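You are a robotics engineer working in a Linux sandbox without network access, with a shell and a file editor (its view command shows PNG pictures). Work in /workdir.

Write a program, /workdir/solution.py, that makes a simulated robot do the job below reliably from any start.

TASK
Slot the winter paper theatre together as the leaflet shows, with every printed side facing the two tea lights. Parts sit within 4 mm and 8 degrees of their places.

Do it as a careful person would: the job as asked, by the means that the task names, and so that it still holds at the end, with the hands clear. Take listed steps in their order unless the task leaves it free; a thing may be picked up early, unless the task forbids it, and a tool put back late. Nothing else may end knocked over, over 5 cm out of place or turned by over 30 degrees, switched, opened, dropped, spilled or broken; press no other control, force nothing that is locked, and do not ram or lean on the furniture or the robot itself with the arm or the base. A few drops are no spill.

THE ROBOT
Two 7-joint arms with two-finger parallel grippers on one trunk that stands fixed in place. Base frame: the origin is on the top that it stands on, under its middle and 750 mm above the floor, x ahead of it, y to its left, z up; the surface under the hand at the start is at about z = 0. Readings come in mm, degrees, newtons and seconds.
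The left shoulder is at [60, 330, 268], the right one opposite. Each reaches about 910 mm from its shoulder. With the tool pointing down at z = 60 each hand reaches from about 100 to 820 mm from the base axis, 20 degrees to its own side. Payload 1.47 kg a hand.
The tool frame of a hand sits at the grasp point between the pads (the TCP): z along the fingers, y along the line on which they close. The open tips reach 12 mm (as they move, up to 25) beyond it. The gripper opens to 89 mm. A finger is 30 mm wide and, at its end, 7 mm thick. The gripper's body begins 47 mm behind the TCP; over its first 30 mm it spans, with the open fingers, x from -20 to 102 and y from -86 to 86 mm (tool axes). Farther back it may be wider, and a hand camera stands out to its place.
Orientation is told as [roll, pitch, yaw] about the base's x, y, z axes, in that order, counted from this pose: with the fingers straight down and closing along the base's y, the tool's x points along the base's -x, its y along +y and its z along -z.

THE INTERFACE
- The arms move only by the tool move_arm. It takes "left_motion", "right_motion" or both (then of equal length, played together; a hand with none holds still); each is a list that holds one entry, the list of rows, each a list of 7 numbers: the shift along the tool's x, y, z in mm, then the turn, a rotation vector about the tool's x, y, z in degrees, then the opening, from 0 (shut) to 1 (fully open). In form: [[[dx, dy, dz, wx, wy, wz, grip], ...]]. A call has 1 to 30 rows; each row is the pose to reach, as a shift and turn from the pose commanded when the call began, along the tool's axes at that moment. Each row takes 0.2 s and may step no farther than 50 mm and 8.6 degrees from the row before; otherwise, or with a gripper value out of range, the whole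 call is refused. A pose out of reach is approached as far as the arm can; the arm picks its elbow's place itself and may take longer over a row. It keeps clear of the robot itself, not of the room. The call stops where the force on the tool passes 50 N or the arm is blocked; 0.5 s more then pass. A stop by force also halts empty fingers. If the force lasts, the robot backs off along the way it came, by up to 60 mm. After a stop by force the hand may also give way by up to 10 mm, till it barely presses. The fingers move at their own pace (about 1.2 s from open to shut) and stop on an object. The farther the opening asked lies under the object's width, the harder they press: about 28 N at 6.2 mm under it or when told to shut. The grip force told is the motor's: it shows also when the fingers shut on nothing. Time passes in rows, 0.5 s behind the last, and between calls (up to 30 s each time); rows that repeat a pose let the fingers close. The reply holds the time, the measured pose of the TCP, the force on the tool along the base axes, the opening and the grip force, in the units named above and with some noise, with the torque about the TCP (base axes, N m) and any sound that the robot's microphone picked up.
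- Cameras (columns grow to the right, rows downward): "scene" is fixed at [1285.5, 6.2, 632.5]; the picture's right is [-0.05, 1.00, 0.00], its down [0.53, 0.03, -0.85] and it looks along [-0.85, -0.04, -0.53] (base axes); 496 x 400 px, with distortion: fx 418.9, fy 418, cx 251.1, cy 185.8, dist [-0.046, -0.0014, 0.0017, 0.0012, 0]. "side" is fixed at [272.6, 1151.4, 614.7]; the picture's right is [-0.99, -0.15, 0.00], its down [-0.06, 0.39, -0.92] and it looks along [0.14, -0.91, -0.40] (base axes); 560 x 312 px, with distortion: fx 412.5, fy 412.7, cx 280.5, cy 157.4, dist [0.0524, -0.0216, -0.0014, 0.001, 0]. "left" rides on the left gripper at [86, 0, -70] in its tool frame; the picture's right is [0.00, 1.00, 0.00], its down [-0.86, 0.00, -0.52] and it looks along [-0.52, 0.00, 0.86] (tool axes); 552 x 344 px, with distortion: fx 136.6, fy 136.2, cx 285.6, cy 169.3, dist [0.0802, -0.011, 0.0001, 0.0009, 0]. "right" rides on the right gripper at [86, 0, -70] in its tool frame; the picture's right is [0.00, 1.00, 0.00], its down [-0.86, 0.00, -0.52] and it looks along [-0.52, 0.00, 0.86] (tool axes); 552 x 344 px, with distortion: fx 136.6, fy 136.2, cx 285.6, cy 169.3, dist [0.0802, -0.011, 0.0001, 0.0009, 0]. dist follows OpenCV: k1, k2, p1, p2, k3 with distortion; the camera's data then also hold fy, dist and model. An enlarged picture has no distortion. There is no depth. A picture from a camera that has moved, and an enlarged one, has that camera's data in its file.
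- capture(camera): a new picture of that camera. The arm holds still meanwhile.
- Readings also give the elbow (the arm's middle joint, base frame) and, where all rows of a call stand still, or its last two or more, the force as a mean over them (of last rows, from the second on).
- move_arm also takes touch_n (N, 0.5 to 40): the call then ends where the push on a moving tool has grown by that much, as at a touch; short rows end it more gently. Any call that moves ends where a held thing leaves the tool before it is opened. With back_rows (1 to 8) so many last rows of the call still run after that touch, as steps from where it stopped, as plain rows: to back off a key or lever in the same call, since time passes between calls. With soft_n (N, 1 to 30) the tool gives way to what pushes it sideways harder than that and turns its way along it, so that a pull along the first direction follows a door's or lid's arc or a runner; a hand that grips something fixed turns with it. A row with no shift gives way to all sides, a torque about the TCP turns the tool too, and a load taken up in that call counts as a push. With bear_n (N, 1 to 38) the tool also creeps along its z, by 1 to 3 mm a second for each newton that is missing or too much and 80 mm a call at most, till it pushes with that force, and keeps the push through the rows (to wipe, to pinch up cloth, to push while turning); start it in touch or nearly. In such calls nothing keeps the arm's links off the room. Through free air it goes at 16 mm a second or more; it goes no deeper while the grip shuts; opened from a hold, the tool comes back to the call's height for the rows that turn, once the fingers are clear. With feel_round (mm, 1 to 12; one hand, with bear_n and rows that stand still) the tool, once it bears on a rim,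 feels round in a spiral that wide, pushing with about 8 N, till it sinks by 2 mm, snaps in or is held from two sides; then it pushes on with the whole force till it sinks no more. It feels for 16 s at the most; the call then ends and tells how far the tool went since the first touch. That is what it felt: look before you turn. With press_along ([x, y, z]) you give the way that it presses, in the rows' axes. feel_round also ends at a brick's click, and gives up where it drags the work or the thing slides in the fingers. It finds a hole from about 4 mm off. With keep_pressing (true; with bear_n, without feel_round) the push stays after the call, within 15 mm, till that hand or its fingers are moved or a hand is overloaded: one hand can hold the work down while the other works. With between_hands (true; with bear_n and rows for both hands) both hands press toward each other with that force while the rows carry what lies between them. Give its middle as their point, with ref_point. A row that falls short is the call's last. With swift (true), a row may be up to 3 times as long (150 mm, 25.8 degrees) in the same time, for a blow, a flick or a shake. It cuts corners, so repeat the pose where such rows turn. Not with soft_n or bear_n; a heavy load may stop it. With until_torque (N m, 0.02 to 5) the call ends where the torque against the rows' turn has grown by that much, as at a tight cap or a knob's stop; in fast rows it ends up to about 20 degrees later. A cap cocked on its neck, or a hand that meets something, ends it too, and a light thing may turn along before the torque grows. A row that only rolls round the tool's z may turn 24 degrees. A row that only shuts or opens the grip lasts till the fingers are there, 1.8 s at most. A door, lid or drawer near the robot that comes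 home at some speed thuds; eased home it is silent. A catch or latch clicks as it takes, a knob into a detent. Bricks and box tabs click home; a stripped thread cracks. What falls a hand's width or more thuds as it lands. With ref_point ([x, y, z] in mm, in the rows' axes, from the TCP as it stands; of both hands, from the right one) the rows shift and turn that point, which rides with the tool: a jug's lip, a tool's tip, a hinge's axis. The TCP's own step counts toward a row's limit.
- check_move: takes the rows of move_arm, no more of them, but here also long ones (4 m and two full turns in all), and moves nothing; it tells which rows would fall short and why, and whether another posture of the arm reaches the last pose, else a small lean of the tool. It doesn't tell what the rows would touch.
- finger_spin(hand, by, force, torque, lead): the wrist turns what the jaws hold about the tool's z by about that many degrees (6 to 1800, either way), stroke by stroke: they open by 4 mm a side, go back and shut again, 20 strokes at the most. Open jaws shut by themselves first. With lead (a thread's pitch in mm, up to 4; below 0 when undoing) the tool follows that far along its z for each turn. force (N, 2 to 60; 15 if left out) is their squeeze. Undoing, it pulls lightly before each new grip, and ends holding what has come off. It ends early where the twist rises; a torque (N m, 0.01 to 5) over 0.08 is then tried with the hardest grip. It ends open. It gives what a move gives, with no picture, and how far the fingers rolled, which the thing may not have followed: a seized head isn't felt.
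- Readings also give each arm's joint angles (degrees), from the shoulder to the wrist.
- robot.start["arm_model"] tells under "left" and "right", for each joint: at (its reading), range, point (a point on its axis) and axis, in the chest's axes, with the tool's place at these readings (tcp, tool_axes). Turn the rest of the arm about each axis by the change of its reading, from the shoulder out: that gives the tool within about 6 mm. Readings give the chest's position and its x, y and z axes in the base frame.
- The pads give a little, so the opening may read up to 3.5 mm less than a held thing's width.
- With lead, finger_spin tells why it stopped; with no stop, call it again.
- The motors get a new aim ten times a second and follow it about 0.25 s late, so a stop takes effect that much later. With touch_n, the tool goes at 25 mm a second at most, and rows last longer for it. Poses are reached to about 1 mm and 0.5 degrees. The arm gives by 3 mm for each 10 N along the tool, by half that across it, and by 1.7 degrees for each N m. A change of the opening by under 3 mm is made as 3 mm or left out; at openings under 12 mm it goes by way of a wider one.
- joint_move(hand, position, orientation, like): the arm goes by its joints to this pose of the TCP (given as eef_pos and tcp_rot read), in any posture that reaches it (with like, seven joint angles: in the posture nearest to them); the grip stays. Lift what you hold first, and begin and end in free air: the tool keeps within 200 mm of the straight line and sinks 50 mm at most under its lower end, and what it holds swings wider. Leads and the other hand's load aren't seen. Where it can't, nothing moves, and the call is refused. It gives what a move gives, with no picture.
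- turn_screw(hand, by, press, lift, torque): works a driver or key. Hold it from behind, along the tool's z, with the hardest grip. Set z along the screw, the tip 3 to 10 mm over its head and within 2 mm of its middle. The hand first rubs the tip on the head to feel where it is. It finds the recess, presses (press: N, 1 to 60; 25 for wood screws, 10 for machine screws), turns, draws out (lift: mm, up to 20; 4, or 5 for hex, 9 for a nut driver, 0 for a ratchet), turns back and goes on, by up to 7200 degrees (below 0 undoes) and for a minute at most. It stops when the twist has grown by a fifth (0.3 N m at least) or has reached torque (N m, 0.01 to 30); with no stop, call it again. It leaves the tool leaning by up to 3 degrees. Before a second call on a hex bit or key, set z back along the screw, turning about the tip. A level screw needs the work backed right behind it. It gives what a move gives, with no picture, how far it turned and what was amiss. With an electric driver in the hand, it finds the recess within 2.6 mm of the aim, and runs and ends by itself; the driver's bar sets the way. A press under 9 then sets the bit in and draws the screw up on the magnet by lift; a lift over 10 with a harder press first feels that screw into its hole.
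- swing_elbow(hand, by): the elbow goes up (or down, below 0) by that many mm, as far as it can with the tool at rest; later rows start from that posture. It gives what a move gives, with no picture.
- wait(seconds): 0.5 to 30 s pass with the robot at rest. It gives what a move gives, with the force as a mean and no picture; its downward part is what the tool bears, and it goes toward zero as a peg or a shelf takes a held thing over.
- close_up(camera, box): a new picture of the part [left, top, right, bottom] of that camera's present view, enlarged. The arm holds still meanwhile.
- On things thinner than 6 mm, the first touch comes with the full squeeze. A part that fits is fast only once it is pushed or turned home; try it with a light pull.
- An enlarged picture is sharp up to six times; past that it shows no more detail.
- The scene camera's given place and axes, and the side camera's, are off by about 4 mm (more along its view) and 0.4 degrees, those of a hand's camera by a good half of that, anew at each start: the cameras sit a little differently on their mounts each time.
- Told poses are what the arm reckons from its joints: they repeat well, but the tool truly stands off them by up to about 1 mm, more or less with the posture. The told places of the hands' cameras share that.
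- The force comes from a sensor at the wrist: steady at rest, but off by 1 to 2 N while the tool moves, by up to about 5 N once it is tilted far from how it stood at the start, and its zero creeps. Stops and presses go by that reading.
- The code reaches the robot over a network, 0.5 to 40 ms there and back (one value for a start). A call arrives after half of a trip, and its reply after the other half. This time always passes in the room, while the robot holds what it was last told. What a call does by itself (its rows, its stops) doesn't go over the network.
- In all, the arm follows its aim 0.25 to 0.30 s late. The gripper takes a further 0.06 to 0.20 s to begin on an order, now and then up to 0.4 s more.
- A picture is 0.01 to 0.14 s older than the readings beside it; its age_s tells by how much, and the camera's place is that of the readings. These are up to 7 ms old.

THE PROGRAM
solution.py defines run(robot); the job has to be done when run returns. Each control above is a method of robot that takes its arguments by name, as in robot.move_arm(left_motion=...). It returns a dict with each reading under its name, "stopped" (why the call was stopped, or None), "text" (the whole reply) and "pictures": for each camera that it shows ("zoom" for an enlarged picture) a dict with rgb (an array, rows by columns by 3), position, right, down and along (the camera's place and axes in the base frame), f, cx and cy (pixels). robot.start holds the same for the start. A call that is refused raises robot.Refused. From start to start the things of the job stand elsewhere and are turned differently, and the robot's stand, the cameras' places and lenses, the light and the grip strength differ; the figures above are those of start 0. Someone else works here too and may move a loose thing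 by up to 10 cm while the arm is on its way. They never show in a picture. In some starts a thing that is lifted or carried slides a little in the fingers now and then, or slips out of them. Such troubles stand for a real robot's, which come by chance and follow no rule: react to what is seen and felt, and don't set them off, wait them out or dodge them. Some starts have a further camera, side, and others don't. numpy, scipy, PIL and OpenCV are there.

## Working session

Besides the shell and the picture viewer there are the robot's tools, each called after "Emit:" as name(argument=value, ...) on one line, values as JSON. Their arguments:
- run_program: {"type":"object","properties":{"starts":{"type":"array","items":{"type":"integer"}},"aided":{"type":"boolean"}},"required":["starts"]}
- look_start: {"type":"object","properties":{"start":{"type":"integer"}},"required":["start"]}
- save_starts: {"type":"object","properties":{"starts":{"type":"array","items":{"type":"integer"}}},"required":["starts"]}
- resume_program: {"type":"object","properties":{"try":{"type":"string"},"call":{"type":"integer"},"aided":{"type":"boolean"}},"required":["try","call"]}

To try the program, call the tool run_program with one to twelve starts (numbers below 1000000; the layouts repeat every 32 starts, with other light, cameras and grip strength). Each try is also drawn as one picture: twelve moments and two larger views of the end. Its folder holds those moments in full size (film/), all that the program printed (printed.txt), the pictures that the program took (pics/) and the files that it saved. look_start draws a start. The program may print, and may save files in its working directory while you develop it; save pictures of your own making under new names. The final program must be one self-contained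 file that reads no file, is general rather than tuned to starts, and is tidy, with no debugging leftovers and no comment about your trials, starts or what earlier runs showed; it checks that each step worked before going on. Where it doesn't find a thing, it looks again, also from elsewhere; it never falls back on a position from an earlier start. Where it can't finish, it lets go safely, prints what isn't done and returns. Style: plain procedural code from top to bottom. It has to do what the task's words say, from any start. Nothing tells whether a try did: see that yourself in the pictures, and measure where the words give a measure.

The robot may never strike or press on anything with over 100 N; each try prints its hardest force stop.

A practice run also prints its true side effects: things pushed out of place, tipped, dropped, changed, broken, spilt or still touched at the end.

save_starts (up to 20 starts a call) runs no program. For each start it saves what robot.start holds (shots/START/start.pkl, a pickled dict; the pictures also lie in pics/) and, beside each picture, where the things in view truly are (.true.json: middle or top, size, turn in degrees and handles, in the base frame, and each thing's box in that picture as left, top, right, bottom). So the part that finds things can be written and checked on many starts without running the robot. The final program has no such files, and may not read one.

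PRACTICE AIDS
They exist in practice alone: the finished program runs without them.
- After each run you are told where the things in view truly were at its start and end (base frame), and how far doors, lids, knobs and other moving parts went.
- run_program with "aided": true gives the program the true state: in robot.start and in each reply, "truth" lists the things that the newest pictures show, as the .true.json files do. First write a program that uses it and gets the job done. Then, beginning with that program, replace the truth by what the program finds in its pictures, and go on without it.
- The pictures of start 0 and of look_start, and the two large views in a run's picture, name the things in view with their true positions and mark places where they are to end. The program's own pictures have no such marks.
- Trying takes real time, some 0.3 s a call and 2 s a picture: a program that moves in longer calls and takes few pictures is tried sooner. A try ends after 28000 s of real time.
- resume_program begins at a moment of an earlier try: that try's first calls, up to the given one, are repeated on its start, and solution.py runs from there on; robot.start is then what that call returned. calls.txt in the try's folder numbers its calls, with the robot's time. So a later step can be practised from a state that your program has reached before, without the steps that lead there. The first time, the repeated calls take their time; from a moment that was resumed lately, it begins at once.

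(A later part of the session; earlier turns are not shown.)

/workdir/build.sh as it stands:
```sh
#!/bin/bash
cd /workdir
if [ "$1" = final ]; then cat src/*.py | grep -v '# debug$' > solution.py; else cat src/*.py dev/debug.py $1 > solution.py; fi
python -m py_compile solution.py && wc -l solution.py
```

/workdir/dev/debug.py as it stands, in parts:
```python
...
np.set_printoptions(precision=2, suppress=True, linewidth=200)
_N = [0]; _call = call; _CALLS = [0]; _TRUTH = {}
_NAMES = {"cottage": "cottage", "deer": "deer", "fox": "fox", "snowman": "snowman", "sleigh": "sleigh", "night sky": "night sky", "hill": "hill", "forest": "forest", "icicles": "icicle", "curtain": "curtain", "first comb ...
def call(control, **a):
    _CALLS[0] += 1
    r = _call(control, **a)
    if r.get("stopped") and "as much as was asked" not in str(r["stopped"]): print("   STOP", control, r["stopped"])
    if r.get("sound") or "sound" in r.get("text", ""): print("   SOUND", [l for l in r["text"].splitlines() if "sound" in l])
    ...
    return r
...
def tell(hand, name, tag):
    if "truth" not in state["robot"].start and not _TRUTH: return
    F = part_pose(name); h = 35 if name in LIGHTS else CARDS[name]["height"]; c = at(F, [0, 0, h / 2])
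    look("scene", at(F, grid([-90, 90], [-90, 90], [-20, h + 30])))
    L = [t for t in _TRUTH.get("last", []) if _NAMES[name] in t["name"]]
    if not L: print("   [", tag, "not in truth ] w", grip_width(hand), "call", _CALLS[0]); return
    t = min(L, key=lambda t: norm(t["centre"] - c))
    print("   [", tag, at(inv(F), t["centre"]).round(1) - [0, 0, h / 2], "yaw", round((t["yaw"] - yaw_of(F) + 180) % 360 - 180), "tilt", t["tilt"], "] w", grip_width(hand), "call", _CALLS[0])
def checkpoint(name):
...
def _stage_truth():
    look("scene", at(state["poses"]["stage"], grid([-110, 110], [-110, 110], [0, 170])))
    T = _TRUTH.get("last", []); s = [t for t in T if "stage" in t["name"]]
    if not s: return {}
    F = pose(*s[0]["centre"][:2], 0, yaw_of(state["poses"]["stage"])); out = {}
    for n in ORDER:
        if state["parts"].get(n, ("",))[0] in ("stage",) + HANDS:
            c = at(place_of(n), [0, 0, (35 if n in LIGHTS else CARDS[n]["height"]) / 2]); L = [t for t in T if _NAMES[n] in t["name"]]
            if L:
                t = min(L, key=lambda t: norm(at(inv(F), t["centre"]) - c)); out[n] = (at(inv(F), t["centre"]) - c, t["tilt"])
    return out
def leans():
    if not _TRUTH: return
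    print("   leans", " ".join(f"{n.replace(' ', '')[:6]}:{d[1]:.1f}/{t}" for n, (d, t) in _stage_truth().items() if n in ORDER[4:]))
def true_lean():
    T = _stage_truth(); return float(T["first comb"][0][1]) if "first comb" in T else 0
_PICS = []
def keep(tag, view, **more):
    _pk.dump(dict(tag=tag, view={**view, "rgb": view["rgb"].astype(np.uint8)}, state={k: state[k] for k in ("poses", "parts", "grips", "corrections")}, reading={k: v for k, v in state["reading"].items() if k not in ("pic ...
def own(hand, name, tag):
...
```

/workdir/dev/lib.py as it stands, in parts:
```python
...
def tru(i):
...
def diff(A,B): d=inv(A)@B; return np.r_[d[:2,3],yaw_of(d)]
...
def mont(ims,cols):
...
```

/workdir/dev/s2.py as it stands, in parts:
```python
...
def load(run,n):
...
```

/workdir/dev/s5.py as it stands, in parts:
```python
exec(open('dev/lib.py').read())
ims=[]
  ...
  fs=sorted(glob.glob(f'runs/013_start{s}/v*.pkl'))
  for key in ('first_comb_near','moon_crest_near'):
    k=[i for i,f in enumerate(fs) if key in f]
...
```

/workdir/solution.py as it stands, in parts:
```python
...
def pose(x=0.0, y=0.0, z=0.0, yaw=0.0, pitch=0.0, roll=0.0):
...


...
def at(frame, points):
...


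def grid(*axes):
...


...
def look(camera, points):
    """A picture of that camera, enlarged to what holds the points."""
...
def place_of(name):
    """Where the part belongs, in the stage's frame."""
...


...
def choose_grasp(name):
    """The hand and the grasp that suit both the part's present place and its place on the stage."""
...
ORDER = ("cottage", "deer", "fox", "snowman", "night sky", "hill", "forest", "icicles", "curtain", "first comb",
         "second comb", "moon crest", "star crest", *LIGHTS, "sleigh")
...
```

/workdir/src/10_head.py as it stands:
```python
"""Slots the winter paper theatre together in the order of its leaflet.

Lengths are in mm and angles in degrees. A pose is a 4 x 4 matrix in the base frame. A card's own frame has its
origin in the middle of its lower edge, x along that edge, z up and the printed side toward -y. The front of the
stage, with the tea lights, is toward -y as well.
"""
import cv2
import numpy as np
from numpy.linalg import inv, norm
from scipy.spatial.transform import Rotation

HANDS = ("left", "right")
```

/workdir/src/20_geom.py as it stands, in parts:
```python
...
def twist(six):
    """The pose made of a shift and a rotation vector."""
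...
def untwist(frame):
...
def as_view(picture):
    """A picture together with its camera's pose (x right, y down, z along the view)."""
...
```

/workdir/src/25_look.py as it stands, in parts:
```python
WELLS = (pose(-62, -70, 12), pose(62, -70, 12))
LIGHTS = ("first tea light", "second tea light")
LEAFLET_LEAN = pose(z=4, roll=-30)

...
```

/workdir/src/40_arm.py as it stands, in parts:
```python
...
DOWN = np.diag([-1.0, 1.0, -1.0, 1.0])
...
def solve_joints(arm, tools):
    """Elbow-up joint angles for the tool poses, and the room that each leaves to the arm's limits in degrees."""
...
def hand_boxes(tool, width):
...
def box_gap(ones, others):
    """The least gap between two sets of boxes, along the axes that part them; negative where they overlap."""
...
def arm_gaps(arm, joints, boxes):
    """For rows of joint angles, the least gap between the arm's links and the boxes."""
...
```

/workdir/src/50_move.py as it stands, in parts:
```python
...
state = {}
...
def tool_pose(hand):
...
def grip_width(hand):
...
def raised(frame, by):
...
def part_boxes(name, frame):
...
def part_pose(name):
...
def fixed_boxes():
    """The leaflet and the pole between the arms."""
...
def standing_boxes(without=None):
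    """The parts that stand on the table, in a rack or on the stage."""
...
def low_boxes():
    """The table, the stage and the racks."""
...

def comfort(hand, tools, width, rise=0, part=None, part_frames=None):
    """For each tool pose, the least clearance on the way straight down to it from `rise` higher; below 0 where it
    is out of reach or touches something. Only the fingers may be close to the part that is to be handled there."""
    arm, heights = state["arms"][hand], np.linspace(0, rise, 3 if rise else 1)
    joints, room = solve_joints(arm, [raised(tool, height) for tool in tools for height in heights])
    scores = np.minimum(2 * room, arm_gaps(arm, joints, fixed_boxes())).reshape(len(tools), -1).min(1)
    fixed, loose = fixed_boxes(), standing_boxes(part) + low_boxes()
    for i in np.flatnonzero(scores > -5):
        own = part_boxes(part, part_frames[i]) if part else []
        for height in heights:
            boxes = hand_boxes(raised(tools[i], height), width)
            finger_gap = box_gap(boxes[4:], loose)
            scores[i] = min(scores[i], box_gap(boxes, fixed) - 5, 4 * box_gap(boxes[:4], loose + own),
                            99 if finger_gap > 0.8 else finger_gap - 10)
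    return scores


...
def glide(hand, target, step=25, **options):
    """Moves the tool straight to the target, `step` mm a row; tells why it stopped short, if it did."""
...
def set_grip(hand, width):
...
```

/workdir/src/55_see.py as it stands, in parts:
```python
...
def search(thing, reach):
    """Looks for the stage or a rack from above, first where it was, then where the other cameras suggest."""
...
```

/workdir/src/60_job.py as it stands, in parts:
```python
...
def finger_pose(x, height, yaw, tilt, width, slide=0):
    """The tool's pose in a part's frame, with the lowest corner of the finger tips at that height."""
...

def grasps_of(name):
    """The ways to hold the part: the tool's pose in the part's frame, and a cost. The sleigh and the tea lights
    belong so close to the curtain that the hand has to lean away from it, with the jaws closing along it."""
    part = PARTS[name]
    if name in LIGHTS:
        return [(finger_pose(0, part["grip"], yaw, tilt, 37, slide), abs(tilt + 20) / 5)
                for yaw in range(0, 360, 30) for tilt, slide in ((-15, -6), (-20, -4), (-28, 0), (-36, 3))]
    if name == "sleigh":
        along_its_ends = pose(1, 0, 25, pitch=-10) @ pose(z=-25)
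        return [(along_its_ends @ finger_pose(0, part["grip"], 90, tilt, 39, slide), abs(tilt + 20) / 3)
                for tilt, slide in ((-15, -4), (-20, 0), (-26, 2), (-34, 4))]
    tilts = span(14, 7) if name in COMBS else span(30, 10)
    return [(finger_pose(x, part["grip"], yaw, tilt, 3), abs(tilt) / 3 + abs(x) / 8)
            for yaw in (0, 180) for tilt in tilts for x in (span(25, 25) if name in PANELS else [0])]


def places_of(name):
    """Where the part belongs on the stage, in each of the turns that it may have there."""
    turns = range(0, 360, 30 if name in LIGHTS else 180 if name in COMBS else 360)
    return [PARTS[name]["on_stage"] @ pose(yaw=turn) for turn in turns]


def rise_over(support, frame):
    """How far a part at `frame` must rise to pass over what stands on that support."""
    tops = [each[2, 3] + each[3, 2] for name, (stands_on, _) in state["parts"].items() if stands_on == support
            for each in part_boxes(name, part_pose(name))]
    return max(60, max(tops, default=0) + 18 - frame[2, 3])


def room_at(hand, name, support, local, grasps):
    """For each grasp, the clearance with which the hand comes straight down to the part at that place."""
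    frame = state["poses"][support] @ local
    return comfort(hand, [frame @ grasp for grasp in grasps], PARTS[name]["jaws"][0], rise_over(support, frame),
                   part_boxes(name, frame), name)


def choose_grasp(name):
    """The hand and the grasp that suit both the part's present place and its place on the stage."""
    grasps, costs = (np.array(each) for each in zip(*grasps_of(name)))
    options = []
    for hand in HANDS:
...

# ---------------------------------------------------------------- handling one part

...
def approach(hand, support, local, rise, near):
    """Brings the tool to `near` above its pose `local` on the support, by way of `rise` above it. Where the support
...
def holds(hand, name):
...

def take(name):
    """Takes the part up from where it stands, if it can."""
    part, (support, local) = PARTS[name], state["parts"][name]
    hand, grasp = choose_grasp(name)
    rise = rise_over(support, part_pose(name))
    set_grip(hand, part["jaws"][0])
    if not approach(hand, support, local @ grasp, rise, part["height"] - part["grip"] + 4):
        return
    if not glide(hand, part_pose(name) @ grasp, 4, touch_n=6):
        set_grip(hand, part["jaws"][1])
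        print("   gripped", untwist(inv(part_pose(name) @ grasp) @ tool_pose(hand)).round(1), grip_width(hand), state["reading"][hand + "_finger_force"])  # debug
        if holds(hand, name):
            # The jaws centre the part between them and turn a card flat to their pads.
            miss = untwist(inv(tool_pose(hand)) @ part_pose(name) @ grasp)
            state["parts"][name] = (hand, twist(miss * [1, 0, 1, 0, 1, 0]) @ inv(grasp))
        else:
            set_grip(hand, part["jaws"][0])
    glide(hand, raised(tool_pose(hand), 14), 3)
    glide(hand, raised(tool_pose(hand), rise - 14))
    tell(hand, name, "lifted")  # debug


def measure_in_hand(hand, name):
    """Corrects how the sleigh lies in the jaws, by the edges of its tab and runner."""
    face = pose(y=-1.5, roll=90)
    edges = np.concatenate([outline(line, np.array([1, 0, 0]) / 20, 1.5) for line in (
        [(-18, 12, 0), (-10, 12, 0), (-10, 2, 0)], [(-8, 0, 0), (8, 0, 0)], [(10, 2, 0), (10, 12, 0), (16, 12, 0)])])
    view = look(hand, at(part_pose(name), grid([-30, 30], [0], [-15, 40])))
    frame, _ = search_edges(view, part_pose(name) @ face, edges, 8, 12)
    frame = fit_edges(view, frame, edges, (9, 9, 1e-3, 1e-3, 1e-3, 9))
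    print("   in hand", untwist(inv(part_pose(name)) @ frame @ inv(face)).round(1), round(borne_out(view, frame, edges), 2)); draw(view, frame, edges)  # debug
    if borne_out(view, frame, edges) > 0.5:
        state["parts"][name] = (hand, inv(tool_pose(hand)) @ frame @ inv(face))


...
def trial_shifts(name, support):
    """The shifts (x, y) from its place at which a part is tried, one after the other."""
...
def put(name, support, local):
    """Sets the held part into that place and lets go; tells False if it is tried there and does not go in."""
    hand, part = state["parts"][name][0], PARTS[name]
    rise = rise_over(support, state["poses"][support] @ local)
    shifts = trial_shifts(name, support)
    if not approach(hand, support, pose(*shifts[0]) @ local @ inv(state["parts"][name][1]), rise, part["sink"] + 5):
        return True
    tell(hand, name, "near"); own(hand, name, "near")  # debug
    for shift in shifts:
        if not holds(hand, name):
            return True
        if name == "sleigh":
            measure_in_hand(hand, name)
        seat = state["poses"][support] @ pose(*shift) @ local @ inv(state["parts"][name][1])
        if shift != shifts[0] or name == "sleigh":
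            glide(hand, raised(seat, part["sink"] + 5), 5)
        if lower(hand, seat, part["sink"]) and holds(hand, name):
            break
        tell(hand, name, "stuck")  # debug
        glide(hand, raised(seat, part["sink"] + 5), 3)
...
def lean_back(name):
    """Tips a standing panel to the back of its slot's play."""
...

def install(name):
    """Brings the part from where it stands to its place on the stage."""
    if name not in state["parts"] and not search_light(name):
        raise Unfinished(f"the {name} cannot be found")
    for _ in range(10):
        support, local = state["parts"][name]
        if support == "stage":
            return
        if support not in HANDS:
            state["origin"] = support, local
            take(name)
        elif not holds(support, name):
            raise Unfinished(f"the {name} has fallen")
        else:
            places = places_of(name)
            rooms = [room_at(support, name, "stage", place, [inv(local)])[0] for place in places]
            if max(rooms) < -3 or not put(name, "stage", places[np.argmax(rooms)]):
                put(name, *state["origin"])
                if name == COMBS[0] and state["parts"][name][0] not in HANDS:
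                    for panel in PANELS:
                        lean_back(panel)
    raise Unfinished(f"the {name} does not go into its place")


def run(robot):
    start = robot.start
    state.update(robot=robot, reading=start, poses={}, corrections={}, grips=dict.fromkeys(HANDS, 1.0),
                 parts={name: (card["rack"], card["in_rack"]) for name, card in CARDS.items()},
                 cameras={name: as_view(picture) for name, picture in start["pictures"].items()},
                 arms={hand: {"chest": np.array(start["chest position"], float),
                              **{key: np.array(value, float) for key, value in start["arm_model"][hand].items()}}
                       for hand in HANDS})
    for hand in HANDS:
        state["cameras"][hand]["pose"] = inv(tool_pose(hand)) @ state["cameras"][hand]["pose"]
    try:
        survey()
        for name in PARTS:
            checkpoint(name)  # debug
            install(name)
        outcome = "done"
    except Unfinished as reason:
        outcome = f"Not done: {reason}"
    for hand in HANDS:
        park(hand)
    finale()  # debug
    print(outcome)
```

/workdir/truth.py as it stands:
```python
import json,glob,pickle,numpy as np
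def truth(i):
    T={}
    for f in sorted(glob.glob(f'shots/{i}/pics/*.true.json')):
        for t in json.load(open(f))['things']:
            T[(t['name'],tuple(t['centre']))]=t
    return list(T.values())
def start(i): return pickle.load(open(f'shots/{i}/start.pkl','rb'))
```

```bash
cd /workdir && cat > src/22_kit.py <<'E'


# ---------------------------------------------------------------- the kit

def card(rack, in_rack, on_stage, width, height, grip, sink=12, foot=20, jaws=(20, 0, 14)):
    """A card: where it stands in its rack (x, y, yaw) and on the stage (x, y, z, yaw), its size, how high over its
    lower edge the finger tips take it, how deep it sinks into its place, the width of its foot, and the jaws'
    opening to come over it, to hold it and to let it go."""
    return {"rack": rack, "in_rack": pose(*in_rack[:2], 5, in_rack[2]), "on_stage": pose(*on_stage), "width": width,
            "height": height, "grip": grip, "sink": sink, "foot": foot, "jaws": jaws}


def panel(in_rack, on_stage):
    return card("panel rack", (0, in_rack, 0), (0, on_stage, 6), 150, 112, 92, foot=150)


# All parts, in the order of the leaflet.
CARDS = {
    "cottage": card("figure rack", (-35, -23.5, 0), (22, 70, 6), 42, 64, 32),
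    "deer": card("figure rack", (35, -23.5, 0), (-16, 40, 6), 42, 58, 26),
    "fox": card("figure rack", (0, -78.5, 0), (26, 10, 6), 44, 48, 24),
    "snowman": card("figure rack", (65, -78.5, 0), (-40, -20, 6), 24, 57, 28),
    "night sky": panel(80, 85),
    "hill": panel(-40, 55),
    "forest": panel(40, 25),
    "icicles": panel(-80, -5),
    "curtain": panel(0, -35),
    "first comb": card("panel rack", (154, 0, 90), (-64, 25, 102, 90), 140, 30, 18.5, 16),
    "second comb": card("panel rack", (118, 0, 90), (64, 25, 102, 90), 140, 30, 18.5, 16),
    "moon crest": card("figure rack", (0, 78.5, 0), (0, 85, 120), 146, 48, 11),
    "star crest": card("figure rack", (0, 31.5, 0), (0, -35, 120), 146, 45, 13),
    "sleigh": card("figure rack", (-65, -78.5, 0), (0, -70, 6), 42, 35, 18.5, jaws=(52, 35, 46)),
}
LIGHTS = {name: {"on_stage": pose(x, -70, 12), "height": 35, "grip": 7, "sink": 6, "jaws": (52, 31.5, 45)}
          for name, x in (("first tea light", -62), ("second tea light", 62))}
PARTS = {**CARDS, **LIGHTS}
PANELS = ("night sky", "hill", "forest", "icicles", "curtain")
COMBS = ("first comb", "second comb")
E
python - <<'E'
def sub(f,a,b):
    t=open(f).read(); assert a in t,(f,a); open(f,'w').write(t.replace(a,b))
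sub('/workdir/src/25_look.py','''WELLS = (pose(-62, -70, 12), pose(62, -70, 12))
LIGHTS = ("first tea light", "second tea light")
''','\n')
sub('/workdir/src/10_head.py','HANDS = ("left", "right")\n','''HANDS = ("left", "right")


class Unfinished(Exception):
    """Why the job cannot go on."""
''')
sub('/workdir/src/50_move.py','def comfort(hand, tools, width, rise=0, part=None, part_frames=None):','def comfort(hand, tools, width, rise=0, own=(), name=None):')
sub('/workdir/src/50_move.py','Only the fingers may be close to the part that is to be handled there."""','Only the fingers may be close to the boxes `own` of the part in hand."""')
sub('/workdir/src/50_move.py','standing_boxes(part) + low_boxes()\n    for i in np.flatnonzero(scores > -5):\n        own = part_boxes(part, part_frames[i]) if part else []\n','standing_boxes(name) + low_boxes()\n    for i in np.flatnonzero(scores > -5):\n')
sub('/workdir/src/50_move.py','loose + own)','loose + list(own))')
f='/workdir/dev/debug.py'
sub(f,'for n in ORDER:','for n in PARTS:'); sub(f,'at(place_of(n),','at(PARTS[n]["on_stage"],'); sub(f,'ORDER[4:]','list(PARTS)[4:13]')
sub(f,'out[n] = (at(inv(F), t["centre"]) - c, t["tilt"])','out[n] = (at(inv(F), t["centre"]) - c - _OFF.get(n, 0), t["tilt"], (t["yaw"] - s[0]["yaw"] + 180) % 360 - 180)')
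sub(f,'for n, (d, t) in','for n, (d, t, _) in')
sub(f,'.round(1) - [0, 0, h / 2]','.round(1) - [0, 0, h / 2] - _OFF.get(name, 0)')
sub(f,'_N = [0];','_OFF = {"deer": np.array([-2, 0, 0]), "fox": np.array([3.3, 0, 0]), "sleigh": np.array([1.3, 0, 0])}\n_N = [0];')
t=open(f).read(); i=t.index('def true_lean'); j=t.index('_PICS = []')
t=t[:i]+'''def finale():
    if not _TRUTH: return
    T = _stage_truth(); bad = {n: (d.round(1).tolist(), t, y) for n, (d, t, y) in T.items() if n != "moon crest" and (norm(d) > 2.5 or t > 3 or (n in CARDS and n not in COMBS and abs(y) > 3))}
    print("\\n" * 40, "FINALE t", state["reading"]["clock"], "calls", _CALLS[0], "seen", len(T), "worst", round(max([norm(d) for d, _, _ in T.values()], default=0), 1), "odd", bad, "." * 1500)
'''+t[j:]
t=t.replace('''    look("scene", at(F, grid([-90, 90], [-90, 90], [-20, h + 30])))
''','''    view = look("scene", at(F, grid([-90, 90], [-90, 90], [-20, h + 30])))
    if tag in ("near", "stuck", "lifted"): keep(f"{name}_scene_{tag}", view, hand=hand, name=name)
''')
t=t.replace('''_pk.dump(dict(tag=tag, view={**view, "rgb": view["rgb"].astype(np.uint8)}''','''_pk.dump(dict(tag=tag, view={**view, "rgb": cv2.imencode(".png", view["rgb"].astype(np.uint8))[1]}''')
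open(f,'w').write(t)
E
cat >> dev/lib.py <<'E'
def loadv(f,apply=True):
    d=pickle.load(open(f,'rb')); v=d['view']
    if v['rgb'].ndim<3: v['rgb']=cv2.imdecode(v['rgb'],1)
    v['rgb']=v['rgb'].astype(np.float32)
    if apply:
        if state.get('_run')!=f.rsplit('/',1)[0]:
            g=sorted(glob.glob(f.rsplit('/',1)[0]+'/state_*.pkl'))
            if g: state.update(pickle.load(open(g[0],'rb')),_run=f.rsplit('/',1)[0])
        state.update(d['state'],reading=d['reading'])
    return d,v
def draw(*a,**k): pass
keep=tell=own=leans=draw
E
./build.sh; python -m pyflakes solution.py 2>/dev/null | head; df -h /workdir | tail -1; du -sh runs
cat > dev/t4.py <<'E'
exec(open('dev/lib.py').read())
for s in (3,8,11):
  for n in ('cottage','first_comb','sleigh','first_tea_light'):
    state.update(pickle.load(open(f'runs/013_start{s}/state_{n}.pkl','rb'))); n=n.replace('_',' '); t=time.time()
    if n=='sleigh':
        for l in LIGHTS: state['parts'].pop(l,None)
    try: choose_grasp(n)
    except Unfinished as e: print(e)
    print(round(time.time()-t,1))
E
python dev/t4.py
```

```text
1135 solution.py
/dev/vda        252G  2.3G   79G   3% /
778M	runs
cottage left comfort 52 grasp [  0.   0.  57.   0.   0. 180.]
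0.2
first comb right comfort 57 grasp [ 0.  0. 43.  0.  0.  0.]
0.2
no hand reaches both the sleigh and its place
0.0
first tea light left comfort 6 grasp [ 11.  -6.  34.  20.  -5. 149.]
2.0
cottage right comfort 41 grasp [  0.   0.  57.   0.   0. 180.]
0.2
first comb right comfort 48 grasp [ 0.  0. 43.  0.  0.  0.]
0.2
sleigh left comfort 31 grasp [ -3. -10.  45.   4. -20.  91.]
0.1
first tea light right comfort 27 grasp [-11.   0.  36.   0. -28.   0.]
0.8
cottage left comfort 56 grasp [  0.   0.  57.   0.   0. 180.]
0.2
first comb right comfort 27 grasp [ 0.  0. 43.  0.  0.  0.]
0.1
sleigh left comfort 54 grasp [ -3.  -8.  46.   8. -24.  91.]
0.0
first tea light left comfort 40 grasp [  6. -11.  35.  21. -12. 119.]
1.2
```

```bash
cd /workdir && cat > dev/t4.py <<'E'
exec(open('dev/lib.py').read())
LF=pickle.load(open('dev/LF.pkl','rb'))
def setup(i):
    s=start(i); T=tru(i)
    state.update(reading=s,poses={k:T[k] for k in('stage','figure rack','panel rack')},parts={n:(c['rack'],c['in_rack']) for n,c in CARDS.items()},arms={h:{"chest":np.array(s["chest position"],float),**{k:np.array(v,float) for k,v in s["arm_model"][h].items()}} for h in HANDS})
    state['poses']['leaflet']=LF[i]
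    for n,l in zip(LIGHTS,T['lights']): state['poses'][n]=pose(*l[:2],5*(l[2]>3)); state['parts'][n]=(n,np.eye(4))
if __name__=='__main__':
  import io,contextlib
  for i in range(20):
    setup(i); out=[]
    for n in PARTS:
        b=io.StringIO()
        try:
            with contextlib.redirect_stdout(b): choose_grasp(n)
            m=re.search(r'(left|right) comfort (-?\d+)',b.getvalue()); out.append(f'{m[1][0]}{m[2]:>2}')
        except Unfinished as e: out.append('---')
        state['parts'][n]=('stage',PARTS[n]['on_stage'])
    S=state['poses']['stage']; print(f'{i:2}',' '.join(out),'stage in leaflet',diff(LF[i],S).round())
E
python dev/t4.py
```

```text
 0 l33 r24 l20 l34 r24 r16 r20 r 9 r19 r21 r19 l27 r27 l31 l32 r12 stage in leaflet [ -22. -238. -111.]
 1 l51 l48 l56 l56 r28 r38 r45 r51 r55 r56 r32 l32 l37 l48 l43 --- stage in leaflet [  17. -251. -103.]
 2 l36 r30 r27 r24 r27 r14 r23 r 9 r21 r24 r25 l27 r33 r22 l32 r17 stage in leaflet [   7. -161.   84.]
 3 l43 l48 l54 l56 r67 r79 r70 r82 r74 r57 r55 l33 l38 --- l 9 l 2 stage in leaflet [ -16. -172.  176.]
 4 r33 r27 l52 l36 r40 r35 r39 r30 r38 r33 r38 r38 r35 l54 l43 l42 stage in leaflet [   5. -239.   88.]
 5 r46 r38 r29 r25 r52 r48 r57 r40 r53 r43 r51 r53 r48 r22 r36 r26 stage in leaflet [  -3. -205.  136.]
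 6 l33 l44 --- l59 r11 r16 r19 r15 r23 r23 r23 l62 l41 l37 l43 l43 stage in leaflet [  32. -241. -160.]
 7 l33 l49 l55 l58 r67 r80 r70 r80 r74 r51 r51 l33 l38 l 2 r18 l11 stage in leaflet [ -61. -190.  168.]
 8 r44 l56 r28 l64 r49 r46 r55 r38 r51 r51 r50 r51 r47 l25 l19 r29 stage in leaflet [   1. -192. -135.]
 9 l64 r33 r26 r28 r53 r41 r51 r33 r45 r46 r46 r48 r44 r19 r24 --- stage in leaflet [ -17. -243.  -23.]
10 l48 l51 l49 l47 l37 r55 r28 r55 r74 l32 r68 l34 l39 --- --- --- stage in leaflet [  18. -155. -179.]
11 l56 l51 l61 l59 r15 r15 r17 r11 r17 r13 r13 l35 l41 l54 l43 --- stage in leaflet [  59. -173.  -95.]
12 r28 r22 l68 l58 r37 r28 r36 r21 r33 r30 r30 r33 l47 l37 l43 r34 stage in leaflet [  11. -146.   94.]
13 l64 l56 r 9 l50 r31 r23 r30 r17 r27 r28 r28 l41 r24 r 4 r28 --- stage in leaflet [ -32. -193.  -78.]
14 r45 r38 r29 l47 r58 r47 r56 r40 r53 r51 r51 r45 r48 l38 l42 r32 stage in leaflet [ -92. -153.  101.]
15 r23 r24 r20 r18 r21 r 9 r20 r 3 r13 r19 r17 l27 r27 l21 l15 r13 stage in leaflet [  -5. -187. -175.]
16 l64 l36 l57 l58 r31 r24 r30 r20 r28 r25 r25 l41 r22 r 2 r 9 --- stage in leaflet [ -33. -215.   -2.]
17 r64 r55 r47 l61 r75 r67 r74 r57 r69 r58 r59 r29 r68 --- --- r31 stage in leaflet [ -79. -142. -148.]
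18 l44 l37 l48 l35 r68 r79 r71 r86 r76 r52 r52 l33 l38 l38 l31 l43 stage in leaflet [ -74. -195.   67.]
19 r38 r31 r25 r22 r46 r39 r45 r32 r43 r41 r42 r43 r40 l37 l53 l43 stage in leaflet [ -59. -218.   88.]
```

```bash
cd /workdir && cat > dev/t5.py <<'E'
__name__='x'; exec(open('dev/t4.py').read())
def parts(hand,tool,w,name,own):
    J,room=solve_joints(state['arms'][hand],[tool]); B=hand_boxes(tool,w); loose=standing_boxes(name)+low_boxes()
    return f'room {room[0]:.0f} arm {arm_gaps(state["arms"][hand],J,fixed_boxes())[0]:.0f} hand-leaflet {box_gap(B,fixed_boxes()):.0f} body {box_gap(B[:4],loose+own):.0f} fing {box_gap(B[4:],loose):.1f} J {J[0].round()}'
for i,name in ((6,'fox'),(3,'sleigh'),(10,'sleigh'),(17,'sleigh'),(13,'sleigh'),(16,'sleigh'),(10,'first tea light'),(17,'first tea light'),(1,'second tea light'),(9,'second tea light'),(11,'second tea light'),(13,'second tea light'),(16,'second tea light')):
    setup(i)
    for n in PARTS:
        if n==name: break
        state['parts'][n]=('stage',PARTS[n]['on_stage'])
    G=[g for g,_ in grasps_of(name)]; w=PARTS[name]['jaws'][0]; print('==',i,name)
    for hand in HANDS:
        src=part_pose(name); take=comfort(hand,[src@g for g in G],w,60,part_boxes(name,src),name)
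        F=state['poses']['stage']@PARTS[name]['on_stage']; rs=[comfort(hand,[F@g for g in G],w,r,part_boxes(name,F),name) for r in (0,60,rise_over('stage',F))]
        k=rs[1].argmax(); print('  ',hand,'take',take.max().round(),'place',[r.max().round() for r in rs],parts(hand,F@G[k],w,name,part_boxes(name,F)) if rs[1].max()>-60 else '')
E
python dev/t5.py | sed 's/np.float64//g'
```

```text
== 6 fox
   left take 99.0 place [(30.0), (15.0), (-3.0)] room 15 arm 52 hand-leaflet 216 body 18 fing 5.5 J [ 42.  66.   0.  43.   0.  71. -32.]
   right take 7.0 place [(17.0), (17.0), (17.0)] room 33 arm 17 hand-leaflet 216 body 18 fing 5.5 J [ 19.  29.   0. 107.   0.  43. -87.]
== 3 sleigh
   left take 48.0 place [(-7.0), (-7.0), (-7.0)] room -3 arm 48 hand-leaflet 16 body 8 fing 2.5 J [  41.   13.    0.  143.   -6.    7. -138.]
   right take -211.0 place [(11.0), (11.0), (11.0)] room 30 arm 85 hand-leaflet 16 body 8 fing 2.5 J [  50.   21.    0.  122.  -29.   40. -103.]
== 10 sleigh
   left take 39.0 place [(-10.0), (-13.0), (-10.0)] room -6 arm 14 hand-leaflet -1 body 8 fing 2.5 J [ 29.   0.   0. 159.  35.   4. 173.]
   right take -514.0 place [(-6.0), (-6.0), (-6.0)] room 44 arm 69 hand-leaflet -1 body 8 fing 2.5 J [  61.   41.    0.   88.  -22.   54. -104.]
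== 17 sleigh
   left take 61.0 place [(-5.0), (-5.0), (-5.0)] room 36 arm 52 hand-leaflet -0 body 8 fing 2.5 J [ 62.  57.   0.  64. -20.  53. -72.]
   right take 39.0 place [(-16.0), (-16.0), (-16.0)] room -8 arm 7 hand-leaflet -0 body 8 fing 2.5 J [  4.   0.   0. 160. -23.   2. 171.]
== 13 sleigh
   left take 61.0 place [(-378.0), (-448.0), (-488.0)] 
   right take 4.0 place [(29.0), (29.0), (29.0)] room 21 arm 29 hand-leaflet 150 body 8 fing 2.5 J [ -2.  15.   0. 133.  34.  31.  45.]
== 16 sleigh
   left take 61.0 place [(-422.0), (-486.0), (-591.0)] 
   right take 2.0 place [(10.0), (10.0), (10.0)] room 56 arm 10 hand-leaflet 261 body 8 fing 2.5 J [ 8. 40.  0. 88. 13. 66. -1.]
== 10 first tea light
   left take 42.0 place [(-5.0), (-5.0), (-5.0)] room -2 arm 23 hand-leaflet -0 body 1 fing 2.9 J [ 18.  -2.   0. 161.  31.   8. 135.]
   right take -479.0 place [(-5.0), (-5.0), (-5.0)] room 40 arm 69 hand-leaflet -0 body 1 fing 2.9 J [ 63.  53.   0.  68. -17.  61. -76.]
== 17 first tea light
   left take 91.0 place [(-6.0), (-6.0), (-7.0)] room -3 arm 29 hand-leaflet -5 body -18 fing -10.5 J [  57.   37.    0.  105.   -1.   19. -178.]
   right take 52.0 place [(-6.0), (-6.0), (-6.0)] room -3 arm -6 hand-leaflet -27 body 5 fing 2.9 J [ 19.  -2.   0. 161.  30.   7. 136.]
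== 1 second tea light
   left take 91.0 place [(-5.0), (-9.0), (-10.0)] room -3 arm 3 hand-leaflet 241 body -43 fing -20.7 J [27. 79.  0. 22. 27. 87. 70.]
   right take -36.0 place [(51.0), (51.0), (51.0)] room 26 arm 52 hand-leaflet 223 body 18 fing 2.6 J [ 15.  33.   0. 109.  62.  36.  68.]
== 9 second tea light
   left take 99.0 place [(-9.0), (-8.0), (-11.0)] room 3 arm 118 hand-leaflet 259 body -32 fing -14.8 J [ 35.  76.   0.  31.  16.  60. 128.]
   right take 6.0 place [(-1.0), (-1.0), (-8.0)] room 30 arm -1 hand-leaflet 292 body 5 fing 2.9 J [11. 58.  0. 58.  8. 77. 29.]
== 11 second tea light
   left take 99.0 place [(2.0), (-10.0), (-10.0)] room 1 arm 17 hand-leaflet 170 body 5 fing 2.9 J [ 49.  74.   0.  29. -11.  87. -46.]
   right take -5.0 place [(15.0), (15.0), (15.0)] room 22 arm 15 hand-leaflet 169 body 11 fing 2.8 J [ 16.  21.   0. 124.  37.  32.  82.]
== 13 second tea light
   left take 99.0 place [(-6.0), (-6.0), (-6.0)] room -3 arm 54 hand-leaflet 173 body -61 fing -3.5 J [  50.   76.    0.   33.   -1.   51. -178.]
   right take -1.0 place [(20.0), (20.0), (20.0)] room 40 arm 20 hand-leaflet 216 body 11 fing 2.8 J [ -3.  30.   0. 108.  25.  50.  57.]
== 16 second tea light
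   left take 97.0 place [(-6.0), (-6.0), (-6.0)] room -3 arm 156 hand-leaflet 156 body -43 fing -18.7 J [  39.   45.    0.   96.  -54.    7. -118.]
   right take -10.0 place [(5.0), (5.0), (5.0)] room 53 arm 5 hand-leaflet 260 body 5 fing 2.9 J [17. 45.  0. 81.  4. 69. 14.]
```

```bash
cd /workdir && python - <<'E'
t=open('/workdir/src/60_job.py').read()
i=t.index('def grasps_of'); j=t.index('# ---------------------------------------------------------------- handling one part')
t=t[:i]+'''def grasps_of(name):
    """The ways to hold the part, as the tool's poses in the part's frame, and a cost for each. The sleigh and the
    tea lights belong so close to the curtain that the hand leans away from it, with the jaws closing along it."""
    grip = PARTS[name]["grip"]
    if name in LIGHTS:
        ways = [(finger_pose(0, grip, 90, tilt, 37, slide), abs(tilt + 20) / 5)
                for tilt, slide in ((-15, -6), (-20, -4), (-28, 0), (-36, 3), (-45, 5))]
    elif name == "sleigh":
        along_its_ends = pose(1, 0, 25, pitch=-10) @ pose(z=-25)
        ways = [(along_its_ends @ finger_pose(0, grip, 90, tilt, 39, slide), abs(tilt + 20) / 3)
                for tilt, slide in ((-15, -4), (-20, 0), (-26, 2), (-34, 4))]
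    else:
        ways = [(finger_pose(x, grip, yaw, tilt, 3), abs(tilt) / 3 + abs(x) / 8)
                for yaw in ([0] if name in COMBS else [0, 180]) for x in (span(25, 25) if name in PANELS else [0])
                for tilt in (span(14, 7) if name in COMBS else span(30, 10))]
    return [grasp for grasp, _ in ways], np.array([cost for _, cost in ways])


def turns_of(name):
    """The turns that leave the part looking the same."""
    return [pose(yaw=turn) for turn in range(0, 360, 20 if name in LIGHTS else 180 if name in COMBS else 360)]


def rise_over(support, frame):
    """How far a part at `frame` must rise to pass over what stands on that support."""
    tops = [each[2, 3] + each[3, 2] for name, (stands_on, _) in state["parts"].items() if stands_on == support
            for each in part_boxes(name, part_pose(name))]
    return max(60, max(tops, default=0) + 18 - frame[2, 3])


def rooms_at(name, place, hands, grasps):
    """For each hand, grasp and turn of the part, the clearance on the way straight down to it at that place."""
    frame = state["poses"][place[0]] @ place[1]
    tools = [frame @ turn @ grasp for grasp in grasps for turn in turns_of(name)]
    return np.reshape([comfort(hand, tools, PARTS[name]["jaws"][0], rise_over(place[0], frame),
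                               part_boxes(name, frame), name) for hand in hands], (len(hands), len(grasps), -1))


def resting_places(name):
    """The free places in the racks where the part can be set down to be taken up otherwise."""
    free = [card for other, card in CARDS.items() if other == name or state["parts"][other][0] == "stage"]
    if name in LIGHTS:
        return [(card["rack"], raised(card["in_rack"], 8)) for card in free]
    return [(card["rack"], card["in_rack"] @ pose(yaw=turn)) for card in free for turn in (0, 180)
            if card["foot"] >= CARDS[name]["foot"]]


def merits(taking, placing, costs):
    """For each hand and grasp, how well it suits both ends of a carry; 0 or less where it does not."""
    room = np.minimum(taking.max(2), placing.max(2))
    return np.where(room > 0, (np.minimum(room, 28) + np.minimum(room, 80) / 100) * (1 - costs / 28), room)


def plan(name):
    """How to carry the part next: the merit, the hand, the grasp, the part's turn where it stands, and the place to
    carry it to. That is its place on the stage or, where no one grasp serves, a resting place."""
    grasps, costs = grasps_of(name)
    goal = "stage", PARTS[name]["on_stage"]
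    taking, placing = (rooms_at(name, place, HANDS, grasps) for place in (state["parts"][name], goal))
    first_leg = merits(taking, placing, costs)
    best = first_leg.max(), first_leg, goal
    for rest in resting_places(name) if best[0] < 7 < min(taking.max(), placing.max()) * 2 else []:
        resting = rooms_at(name, rest, HANDS, grasps)
        first_leg = merits(taking, resting, costs)
        merit = min(first_leg.max(), merits(resting, placing, costs).max()) / 2
        best = (merit, first_leg, rest) if merit > max(best[0], 0) else best
    hand, grasp = np.unravel_index(best[1].argmax(), best[1].shape)
    return best[0], HANDS[hand], grasps[grasp], turns_of(name)[taking[hand, grasp].argmax()], best[2]


'''+t[j:]
i=t.index('def take(name)'); j=t.index('def measure_in_hand')
t=t[:i]+'''def take(name, hand, grasp):
    """Takes the part up from where it stands; tells if the hand holds it."""
    part, (support, local) = PARTS[name], state["parts"][name]
    rise = rise_over(support, part_pose(name))
    set_grip(hand, part["jaws"][0])
    if not approach(hand, support, local @ grasp, rise, part["height"] - part["grip"] + 4):
        return False
    if not glide(hand, part_pose(name) @ grasp, 4, touch_n=6):
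        set_grip(hand, part["jaws"][1])
        print("   gripped", untwist(inv(part_pose(name) @ grasp) @ tool_pose(hand)).round(1), grip_width(hand), state["reading"][hand + "_finger_force"])  # debug
        if holds(hand, name):
            # The jaws centre the part between them and turn a card flat to their pads.
            miss = untwist(inv(tool_pose(hand)) @ part_pose(name) @ grasp)
            state["parts"][name] = (hand, twist(miss * [1, 0, 1, 0, 1, 0]) @ inv(grasp))
        else:
            set_grip(hand, part["jaws"][0])
    glide(hand, raised(tool_pose(hand), 14), 3)
    glide(hand, raised(tool_pose(hand), rise - 14))
    tell(hand, name, "lifted")  # debug
    return state["parts"][name][0] == hand


'''+t[j:]
t=t.replace('''    """Sets the held part into that place and lets go; tells False if it is tried there and does not go in."""
    hand, part = state["parts"][name][0], PARTS[name]
    rise = rise_over(support, state["poses"][support] @ local)
    shifts = trial_shifts(name, support)
    if not approach(hand, support, pose(*shifts[0]) @ local @ inv(state["parts"][name][1]), rise, part["sink"] + 5):
        return True
''','''    """Sets the held part into that place and lets go; tells if it sits there."""
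    (hand, held), part = state["parts"][name], PARTS[name]
    rise = rise_over(support, state["poses"][support] @ local)
    shifts = trial_shifts(name, support)
    for _ in range(4):
        rooms = rooms_at(name, (support, local), [hand], [inv(held)])[0, 0]
        if rooms.max() < -3:
            return False
        local = local @ turns_of(name)[rooms.argmax()]
        if approach(hand, support, pose(*shifts[0]) @ local @ inv(held), rise, part["sink"] + 5):
            break
    else:
        return False
''').replace('''        if not holds(hand, name):
            return True
        if name == "sleigh":''','''        if not holds(hand, name):
            raise Unfinished(f"the {name} has fallen")
        if name == "sleigh":''')
t=t.replace('''        hand, grasp = choose_grasp(name)
        rise = rise_over("stage", part_pose(name))''','''        _, hand, grasp, _, _ = plan(name)
        rise = rise_over("stage", part_pose(name))''')
i=t.index('    for _ in range(10):\n        support, local'); j=t.index('def run(robot)')
t=t[:i]+'''    for _ in range(6):
        merit, hand, grasp, turn, place = plan(name)
        print(name, hand, "merit", round(merit), "grasp", untwist(grasp @ DOWN).round(), "to", place[0], place[1][:2, 3])  # debug
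        if merit <= -3:
            raise Unfinished(f"no hand reaches both the {name} and its place")
        origin = state["parts"][name] = state["parts"][name][0], state["parts"][name][1] @ turn
        if take(name, hand, grasp) and not put(name, *place):
            if not put(name, *origin):
                break
            for panel in PANELS if name == COMBS[0] else []:
                lean_back(panel)
        if state["parts"][name][0] == "stage":
            return
    raise Unfinished(f"the {name} does not go into its place")


'''+t[j:]
t=t.replace('''            install(name)
''','''            soft_install(name)  # debug
            continue  # debug
            install(name)
''')
open('/workdir/src/60_job.py','w').write(t)
t=open('/workdir/src/22_kit.py').read()
t=t.replace('18.5, 16),','18.5, 16, 140),').replace('146, 48, 11)','146, 48, 11, foot=146)').replace('146, 45, 13)','146, 45, 13, foot=146)')
open('/workdir/src/22_kit.py','w').write(t)
t=open('/workdir/dev/t4.py').read()
i=t.index('        b=io.StringIO()'); j=t.index("        state['parts'][n]=('stage'")
t=t[:i]+"        m,h,g,tu,pl=plan(n); out.append(f\"{h[0] if pl[0]=='stage' else h[0].upper()}{m:2.0f}\")\n"+t[j:]
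open('/workdir/dev/t4.py','w').write(t)
open('/workdir/dev/debug.py','a').write('''
_FAILS = []
def soft_install(name):
    try: install(name)
    except Unfinished as e:
        print("UNFINISHED", e); _FAILS.append(str(e))
        as_view(call("capture", camera="scene")["pictures"]["scene"]); print("   truth now", [(t["name"], t["centre"], t["yaw"], t["tilt"]) for t in _TRUTH.get("last", []) if _NAMES[name] in t["name"]])
        if "no hand" not in str(e): raise
''')
E
sed -i 's/"odd", bad,/"odd", bad, _FAILS,/' dev/debug.py; ./build.sh; time python dev/t4.py
```

```text
1164 solution.py
 0 l28 r24 l20 l22 r24 r13 r21 r 8 r17 r21 r20 l28 r27 l27 l28 r12 stage in leaflet [ -22. -238. -111.]
 1 l29 l28 l29 l29 r28 r28 r28 r29 r29 r29 r28 l28 l28 l28 l28 L14 stage in leaflet [  17. -251. -103.]
 2 l28 r28 r27 r25 r28 r13 r24 r 8 r19 r24 r23 l27 r28 r21 l27 l21 stage in leaflet [   7. -161.   84.]
 3 l28 l28 l29 l29 r29 r29 r29 r29 r29 r29 r29 l28 l28 L 5 l 9 l 6 stage in leaflet [ -16. -172.  176.]
 4 r28 r27 l25 l25 r28 r28 r28 r28 r28 r28 r28 r28 r28 l29 l28 l28 stage in leaflet [   5. -239.   88.]
 5 r28 r28 r28 r22 r29 r28 r29 r28 r29 r28 r29 r29 r28 r21 r28 l26 stage in leaflet [  -3. -205.  136.]
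 6 l25 l28 L 6 l29 r11 r16 r20 r15 r23 r21 r21 l22 l28 l28 l28 l28 stage in leaflet [  32. -241. -160.]
 7 l28 l28 l29 l29 r29 r29 r29 r29 r29 r29 r29 l28 l28 l 2 r16 l11 stage in leaflet [ -61. -190.  168.]
 8 r28 l29 r28 l29 r28 r28 r29 r28 r29 r29 r29 r29 r28 l24 l19 r28 stage in leaflet [   1. -192. -135.]
 9 l29 r28 r26 r21 r29 r28 r29 r28 r28 r28 r28 r28 r28 r18 r22 l-6 stage in leaflet [ -17. -243.  -23.]
10 l28 l29 l28 l28 l28 r25 r28 r29 r29 l28 r29 l28 l28 l-10 l-3 l 0 stage in leaflet [  18. -155. -179.]
11 l29 l29 l29 l29 r15 r15 r17 r11 r17 r14 r14 l28 l28 l29 l28 L 7 stage in leaflet [  59. -173.  -95.]
12 r28 r22 l29 l29 r28 r28 r28 r21 r28 r28 r28 r28 l28 l28 l28 r28 stage in leaflet [  11. -146.   94.]
13 l29 l29 r 9 l22 r28 r23 r28 r17 r28 r26 r26 l28 r24 L12 r28 L10 stage in leaflet [ -32. -193.  -78.]
14 r28 r28 r28 l25 r29 r28 r29 r28 r29 r29 r29 r28 r28 l28 l28 r28 stage in leaflet [ -92. -153.  101.]
15 r23 r25 r20 r19 r22 r 7 r18 r 1 r12 r18 r17 l28 r28 l20 l18 r13 stage in leaflet [  -5. -187. -175.]
16 l29 l28 l29 l22 r28 r25 r28 r20 r28 r26 r26 l28 r23 L 5 r10 L 2 stage in leaflet [ -33. -215.   -2.]
17 r29 r29 r28 l29 r29 r29 r29 r29 r29 r29 r29 r28 r29 l-5 r-6 r27 stage in leaflet [ -79. -142. -148.]
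18 l28 l28 l28 l28 r29 r29 r29 r29 r29 r29 r29 l28 l28 l28 l28 l28 stage in leaflet [ -74. -195.   67.]
19 r28 r28 r25 r20 r28 r28 r28 r28 r28 r28 r28 r28 r28 l28 l27 l28 stage in leaflet [ -59. -218.   88.]
real	2m42.041s
user	2m39.731s
sys	0m0.145s
```

Emit:
run_program(starts=[1,6], aided=true)

```text
start 1: the program ran to its end; ended at 376 s after 246 calls; force stops 0; side effects: none; picture: runs/015_start1/film.png
truly, at the start (base frame, mm): theatre stage middle [575.0, -13.0, 9.0], turned -14.0 degrees; curtain panel middle [561.0, -358.0, 61.0], turned 89.0 degrees; icicle panel middle [643.0, -358.0, 61.0], turned 89.0 degrees; forest panel middle [523.0, -357.0, 61.0], turned 89.0 degrees; hill panel middle [603.0, -358.0, 61.0], turned 89.0 degrees; night sky panel middle [483.0, -357.0, 61.0], turned 89.0 degrees; card cottage middle [505.0, 238.0, 37.0], turned 92.0 degrees; card deer middle [503.0, 306.0, 34.0], turned 92.0 degrees; card fox middle [559.0, 278.0, 29.0], turned 92.0 degrees; card snowman middle [557.0, 340.0, 34.0], turned 92.0 degrees; card sleigh middle [561.0, 211.0, 23.0], turned 92.0 degrees; notched comb middle [564.0, -241.0, 20.0], turned 179.0 degrees; battery tea light middle [467.0, 402.0, 23.0], turned 65.0 degrees; notched comb middle [565.0, -204.0, 20.0], turned 179.0 degrees; battery tea light middle [650.0, 282.0, 23.0], turned 46.0 degrees; star crest middle [449.0, 271.0, 28.0], turned 92.0 degrees
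truly, at the end (base frame, mm): theatre stage middle [572.0, -12.0, 9.0], turned -13.0 degrees; curtain panel middle [561.0, -358.0, 61.0], turned 89.0 degrees; icicle panel middle [643.0, -358.0, 61.0], turned 89.0 degrees; forest panel middle [523.0, -357.0, 61.0], turned 89.0 degrees; hill panel middle [603.0, -358.0, 61.0], turned 89.0 degrees; night sky panel middle [483.0, -357.0, 61.0], turned 89.0 degrees; card cottage middle [610.0, 51.0, 38.0], turned -13.0 degrees; card deer middle [564.0, 31.0, 35.0], turned -13.0 degrees; card fox middle [603.0, -9.0, 30.0], turned -13.0 degrees; card snowman middle [530.0, 339.0, 15.0], turned 92.0 degrees; card sleigh middle [562.0, 211.0, 23.0], turned 92.0 degrees; notched comb middle [564.0, -241.0, 20.0], turned 179.0 degrees; battery tea light middle [468.0, 402.0, 23.0], turned 65.0 degrees; notched comb middle [565.0, -204.0, 20.0], turned 179.0 degrees; battery tea light middle [651.0, 282.0, 23.0], turned 46.0 degrees; star crest middle [450.0, 271.0, 28.0], turned 92.0 degrees
0 ] w 14.8 call 219
   leans 
== snowman call 220 t 343.5
snowman left merit 29 grasp [  0.   0.  53.   0.   0. 180.] to stage [-40. -20.]
   measure figure rack [-0.27 -0.64  0.02 -0.04] z -0.12 0.92 144 144
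   measure figure rack [-0.26 -0.02  0.06  0.01] z -0.05 0.92 114 114
   gripped [ 0.   0.1  0.1  0.   0.1 -0.1] 2.9 25.4
   STOP move_arm stopped in row 4 (left hand): the held thing left the tool; the commanded pose is now the measured one
   [ lifted [  0.7  28.  -93.8] yaw 0 tilt 90 ] w 0.0 call 232
   measure stage [-0.17 -0.45  0.03  0.07] z -0.26 0.97 228 691
   measure stage [-0.02  0.33 -0.01 -0.07] z -0.26 0.9 147 561
   [ near [-82.4 351.5 -37.4] yaw 106 tilt 90 ] w 0.0 call 240
UNFINISHED the snowman has fallen
   truth now [('card snowman', [530.0, 339.0, 15.0], 92.0, 90)]








































 FINALE t 375.8 calls 246 seen 4 worst 361.6 odd {'snowman': ([-83.1, 351.4, -19.5], 90, 105.0)} ['the snowman has fallen'] ............................................................................................................................................................................................................................................................................................................................................................................................................................................................................................................................................................................................................................................................................................................................................................................................................................................................................................................................................................................................................................................................................................................................................................................................................................................................................................................................................................................................................................................................................................................................................................
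Not done: the snowman has fallen

start 6: the program ran to its end; ended at 176 s after 108 calls; force stops 0; side effects: none; picture: runs/015_start6/film.png
truly, at the start (base frame, mm): theatre stage middle [571.0, -129.0, 9.0], turned -74.0 degrees; curtain panel middle [564.0, -475.0, 61.0], turned 98.0 degrees; icicle panel middle [646.0, -464.0, 61.0], turned 98.0 degrees; forest panel middle [527.0, -480.0, 61.0], turned 98.0 degrees; hill panel middle [606.0, -470.0, 61.0], turned 98.0 degrees; night sky panel middle [487.0, -485.0, 61.0], turned 98.0 degrees; card cottage middle [514.0, 150.0, 37.0], turned 90.0 degrees; card deer middle [514.0, 218.0, 34.0], turned 90.0 degrees; card fox middle [569.0, 188.0, 29.0], turned 90.0 degrees; card snowman middle [569.0, 250.0, 34.0], turned 90.0 degrees; card sleigh middle [569.0, 121.0, 23.0], turned 90.0 degrees; notched comb middle [551.0, -359.0, 20.0], turned -172.0 degrees; battery tea light middle [462.0, 307.0, 23.0], turned -7.0 degrees; notched comb middle [546.0, -322.0, 20.0], turned -172.0 degrees; battery tea light middle [643.0, 170.0, 23.0], turned 116.0 degrees; star crest middle [459.0, 185.0, 28.0], turned 90.0 degrees
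truly, at the end (base frame, mm): theatre stage middle [571.0, -129.0, 9.0], turned -74.0 degrees; curtain panel middle [564.0, -475.0, 61.0], turned 98.0 degrees; icicle panel middle [646.0, -464.0, 61.0], turned 98.0 degrees; forest panel middle [527.0, -480.0, 61.0], turned 98.0 degrees; hill panel middle [606.0, -470.0, 61.0], turned 98.0 degrees; night sky panel middle [487.0, -485.0, 61.0], turned 98.0 degrees; card cottage middle [516.0, 149.0, 37.0], turned 90.0 degrees; card deer middle [514.0, 218.0, 34.0], turned 90.0 degrees; card fox middle [569.0, 188.0, 29.0], turned 90.0 degrees; card snowman middle [569.0, 250.0, 34.0], turned 90.0 degrees; card sleigh middle [569.0, 121.0, 23.0], turned 90.0 degrees; notched comb middle [551.0, -359.0, 20.0], turned -172.0 degrees; battery tea light middle [462.0, 307.0, 23.0], turned -7.0 degrees; notched comb middle [546.0, -322.0, 20.0], turned -172.0 degrees; battery tea light middle [643.0, 170.0, 23.0], turned 116.0 degrees; star crest middle [459.0, 185.0, 28.0], turned 90.0 degrees
second tea light [643. 169.   3.] 0.65
== cottage call 83 t 142.6
cottage left merit 25 grasp [ -4.   0.  59. -16.   0. 179.] to stage [22. 70.]
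   measure figure rack [ 2.01  2.51 -0.13  0.  ] z 0.12 0.94 140 140
   measure figure rack [-0.    0.04 -0.33  0.1 ] z -0.22 0.9 110 110
   gripped [ 0.2 -0.3 -0.   0.   0.   0.3] 2.9 25.8
   STOP move_arm stopped in row 4 (left hand): the held thing left the tool; the commanded pose is now the measured one
   [ lifted [  0.1  -3.6 -81.5] yaw 0 tilt 4 ] w 0.0 call 95
   measure stage [ 0.87 -1.21  0.16 -0.23] z 0.16 0.81 209 682
   measure stage [-0.1  -0.17 -0.02 -0.04] z 0.14 0.9 172 620
   [ near [-305.4  -44.   -19.2] yaw 164 tilt 4 ] w 0.0 call 102
UNFINISHED the cottage has fallen
   truth now [('card cottage', [516.0, 149.0, 37.0], 90.0, 4)]








































 FINALE t 176.2 calls 108 seen 1 worst 307.7 odd {'cottage': ([-304.3, -45.3, -1.0], 4, 164.0)} ['the cottage has fallen'] ............................................................................................................................................................................................................................................................................................................................................................................................................................................................................................................................................................................................................................................................................................................................................................................................................................................................................................................................................................................................................................................................................................................................................................................................................................................................................................................................................................................................................................................................................................................................................................
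Not done: the cottage has fallen
```

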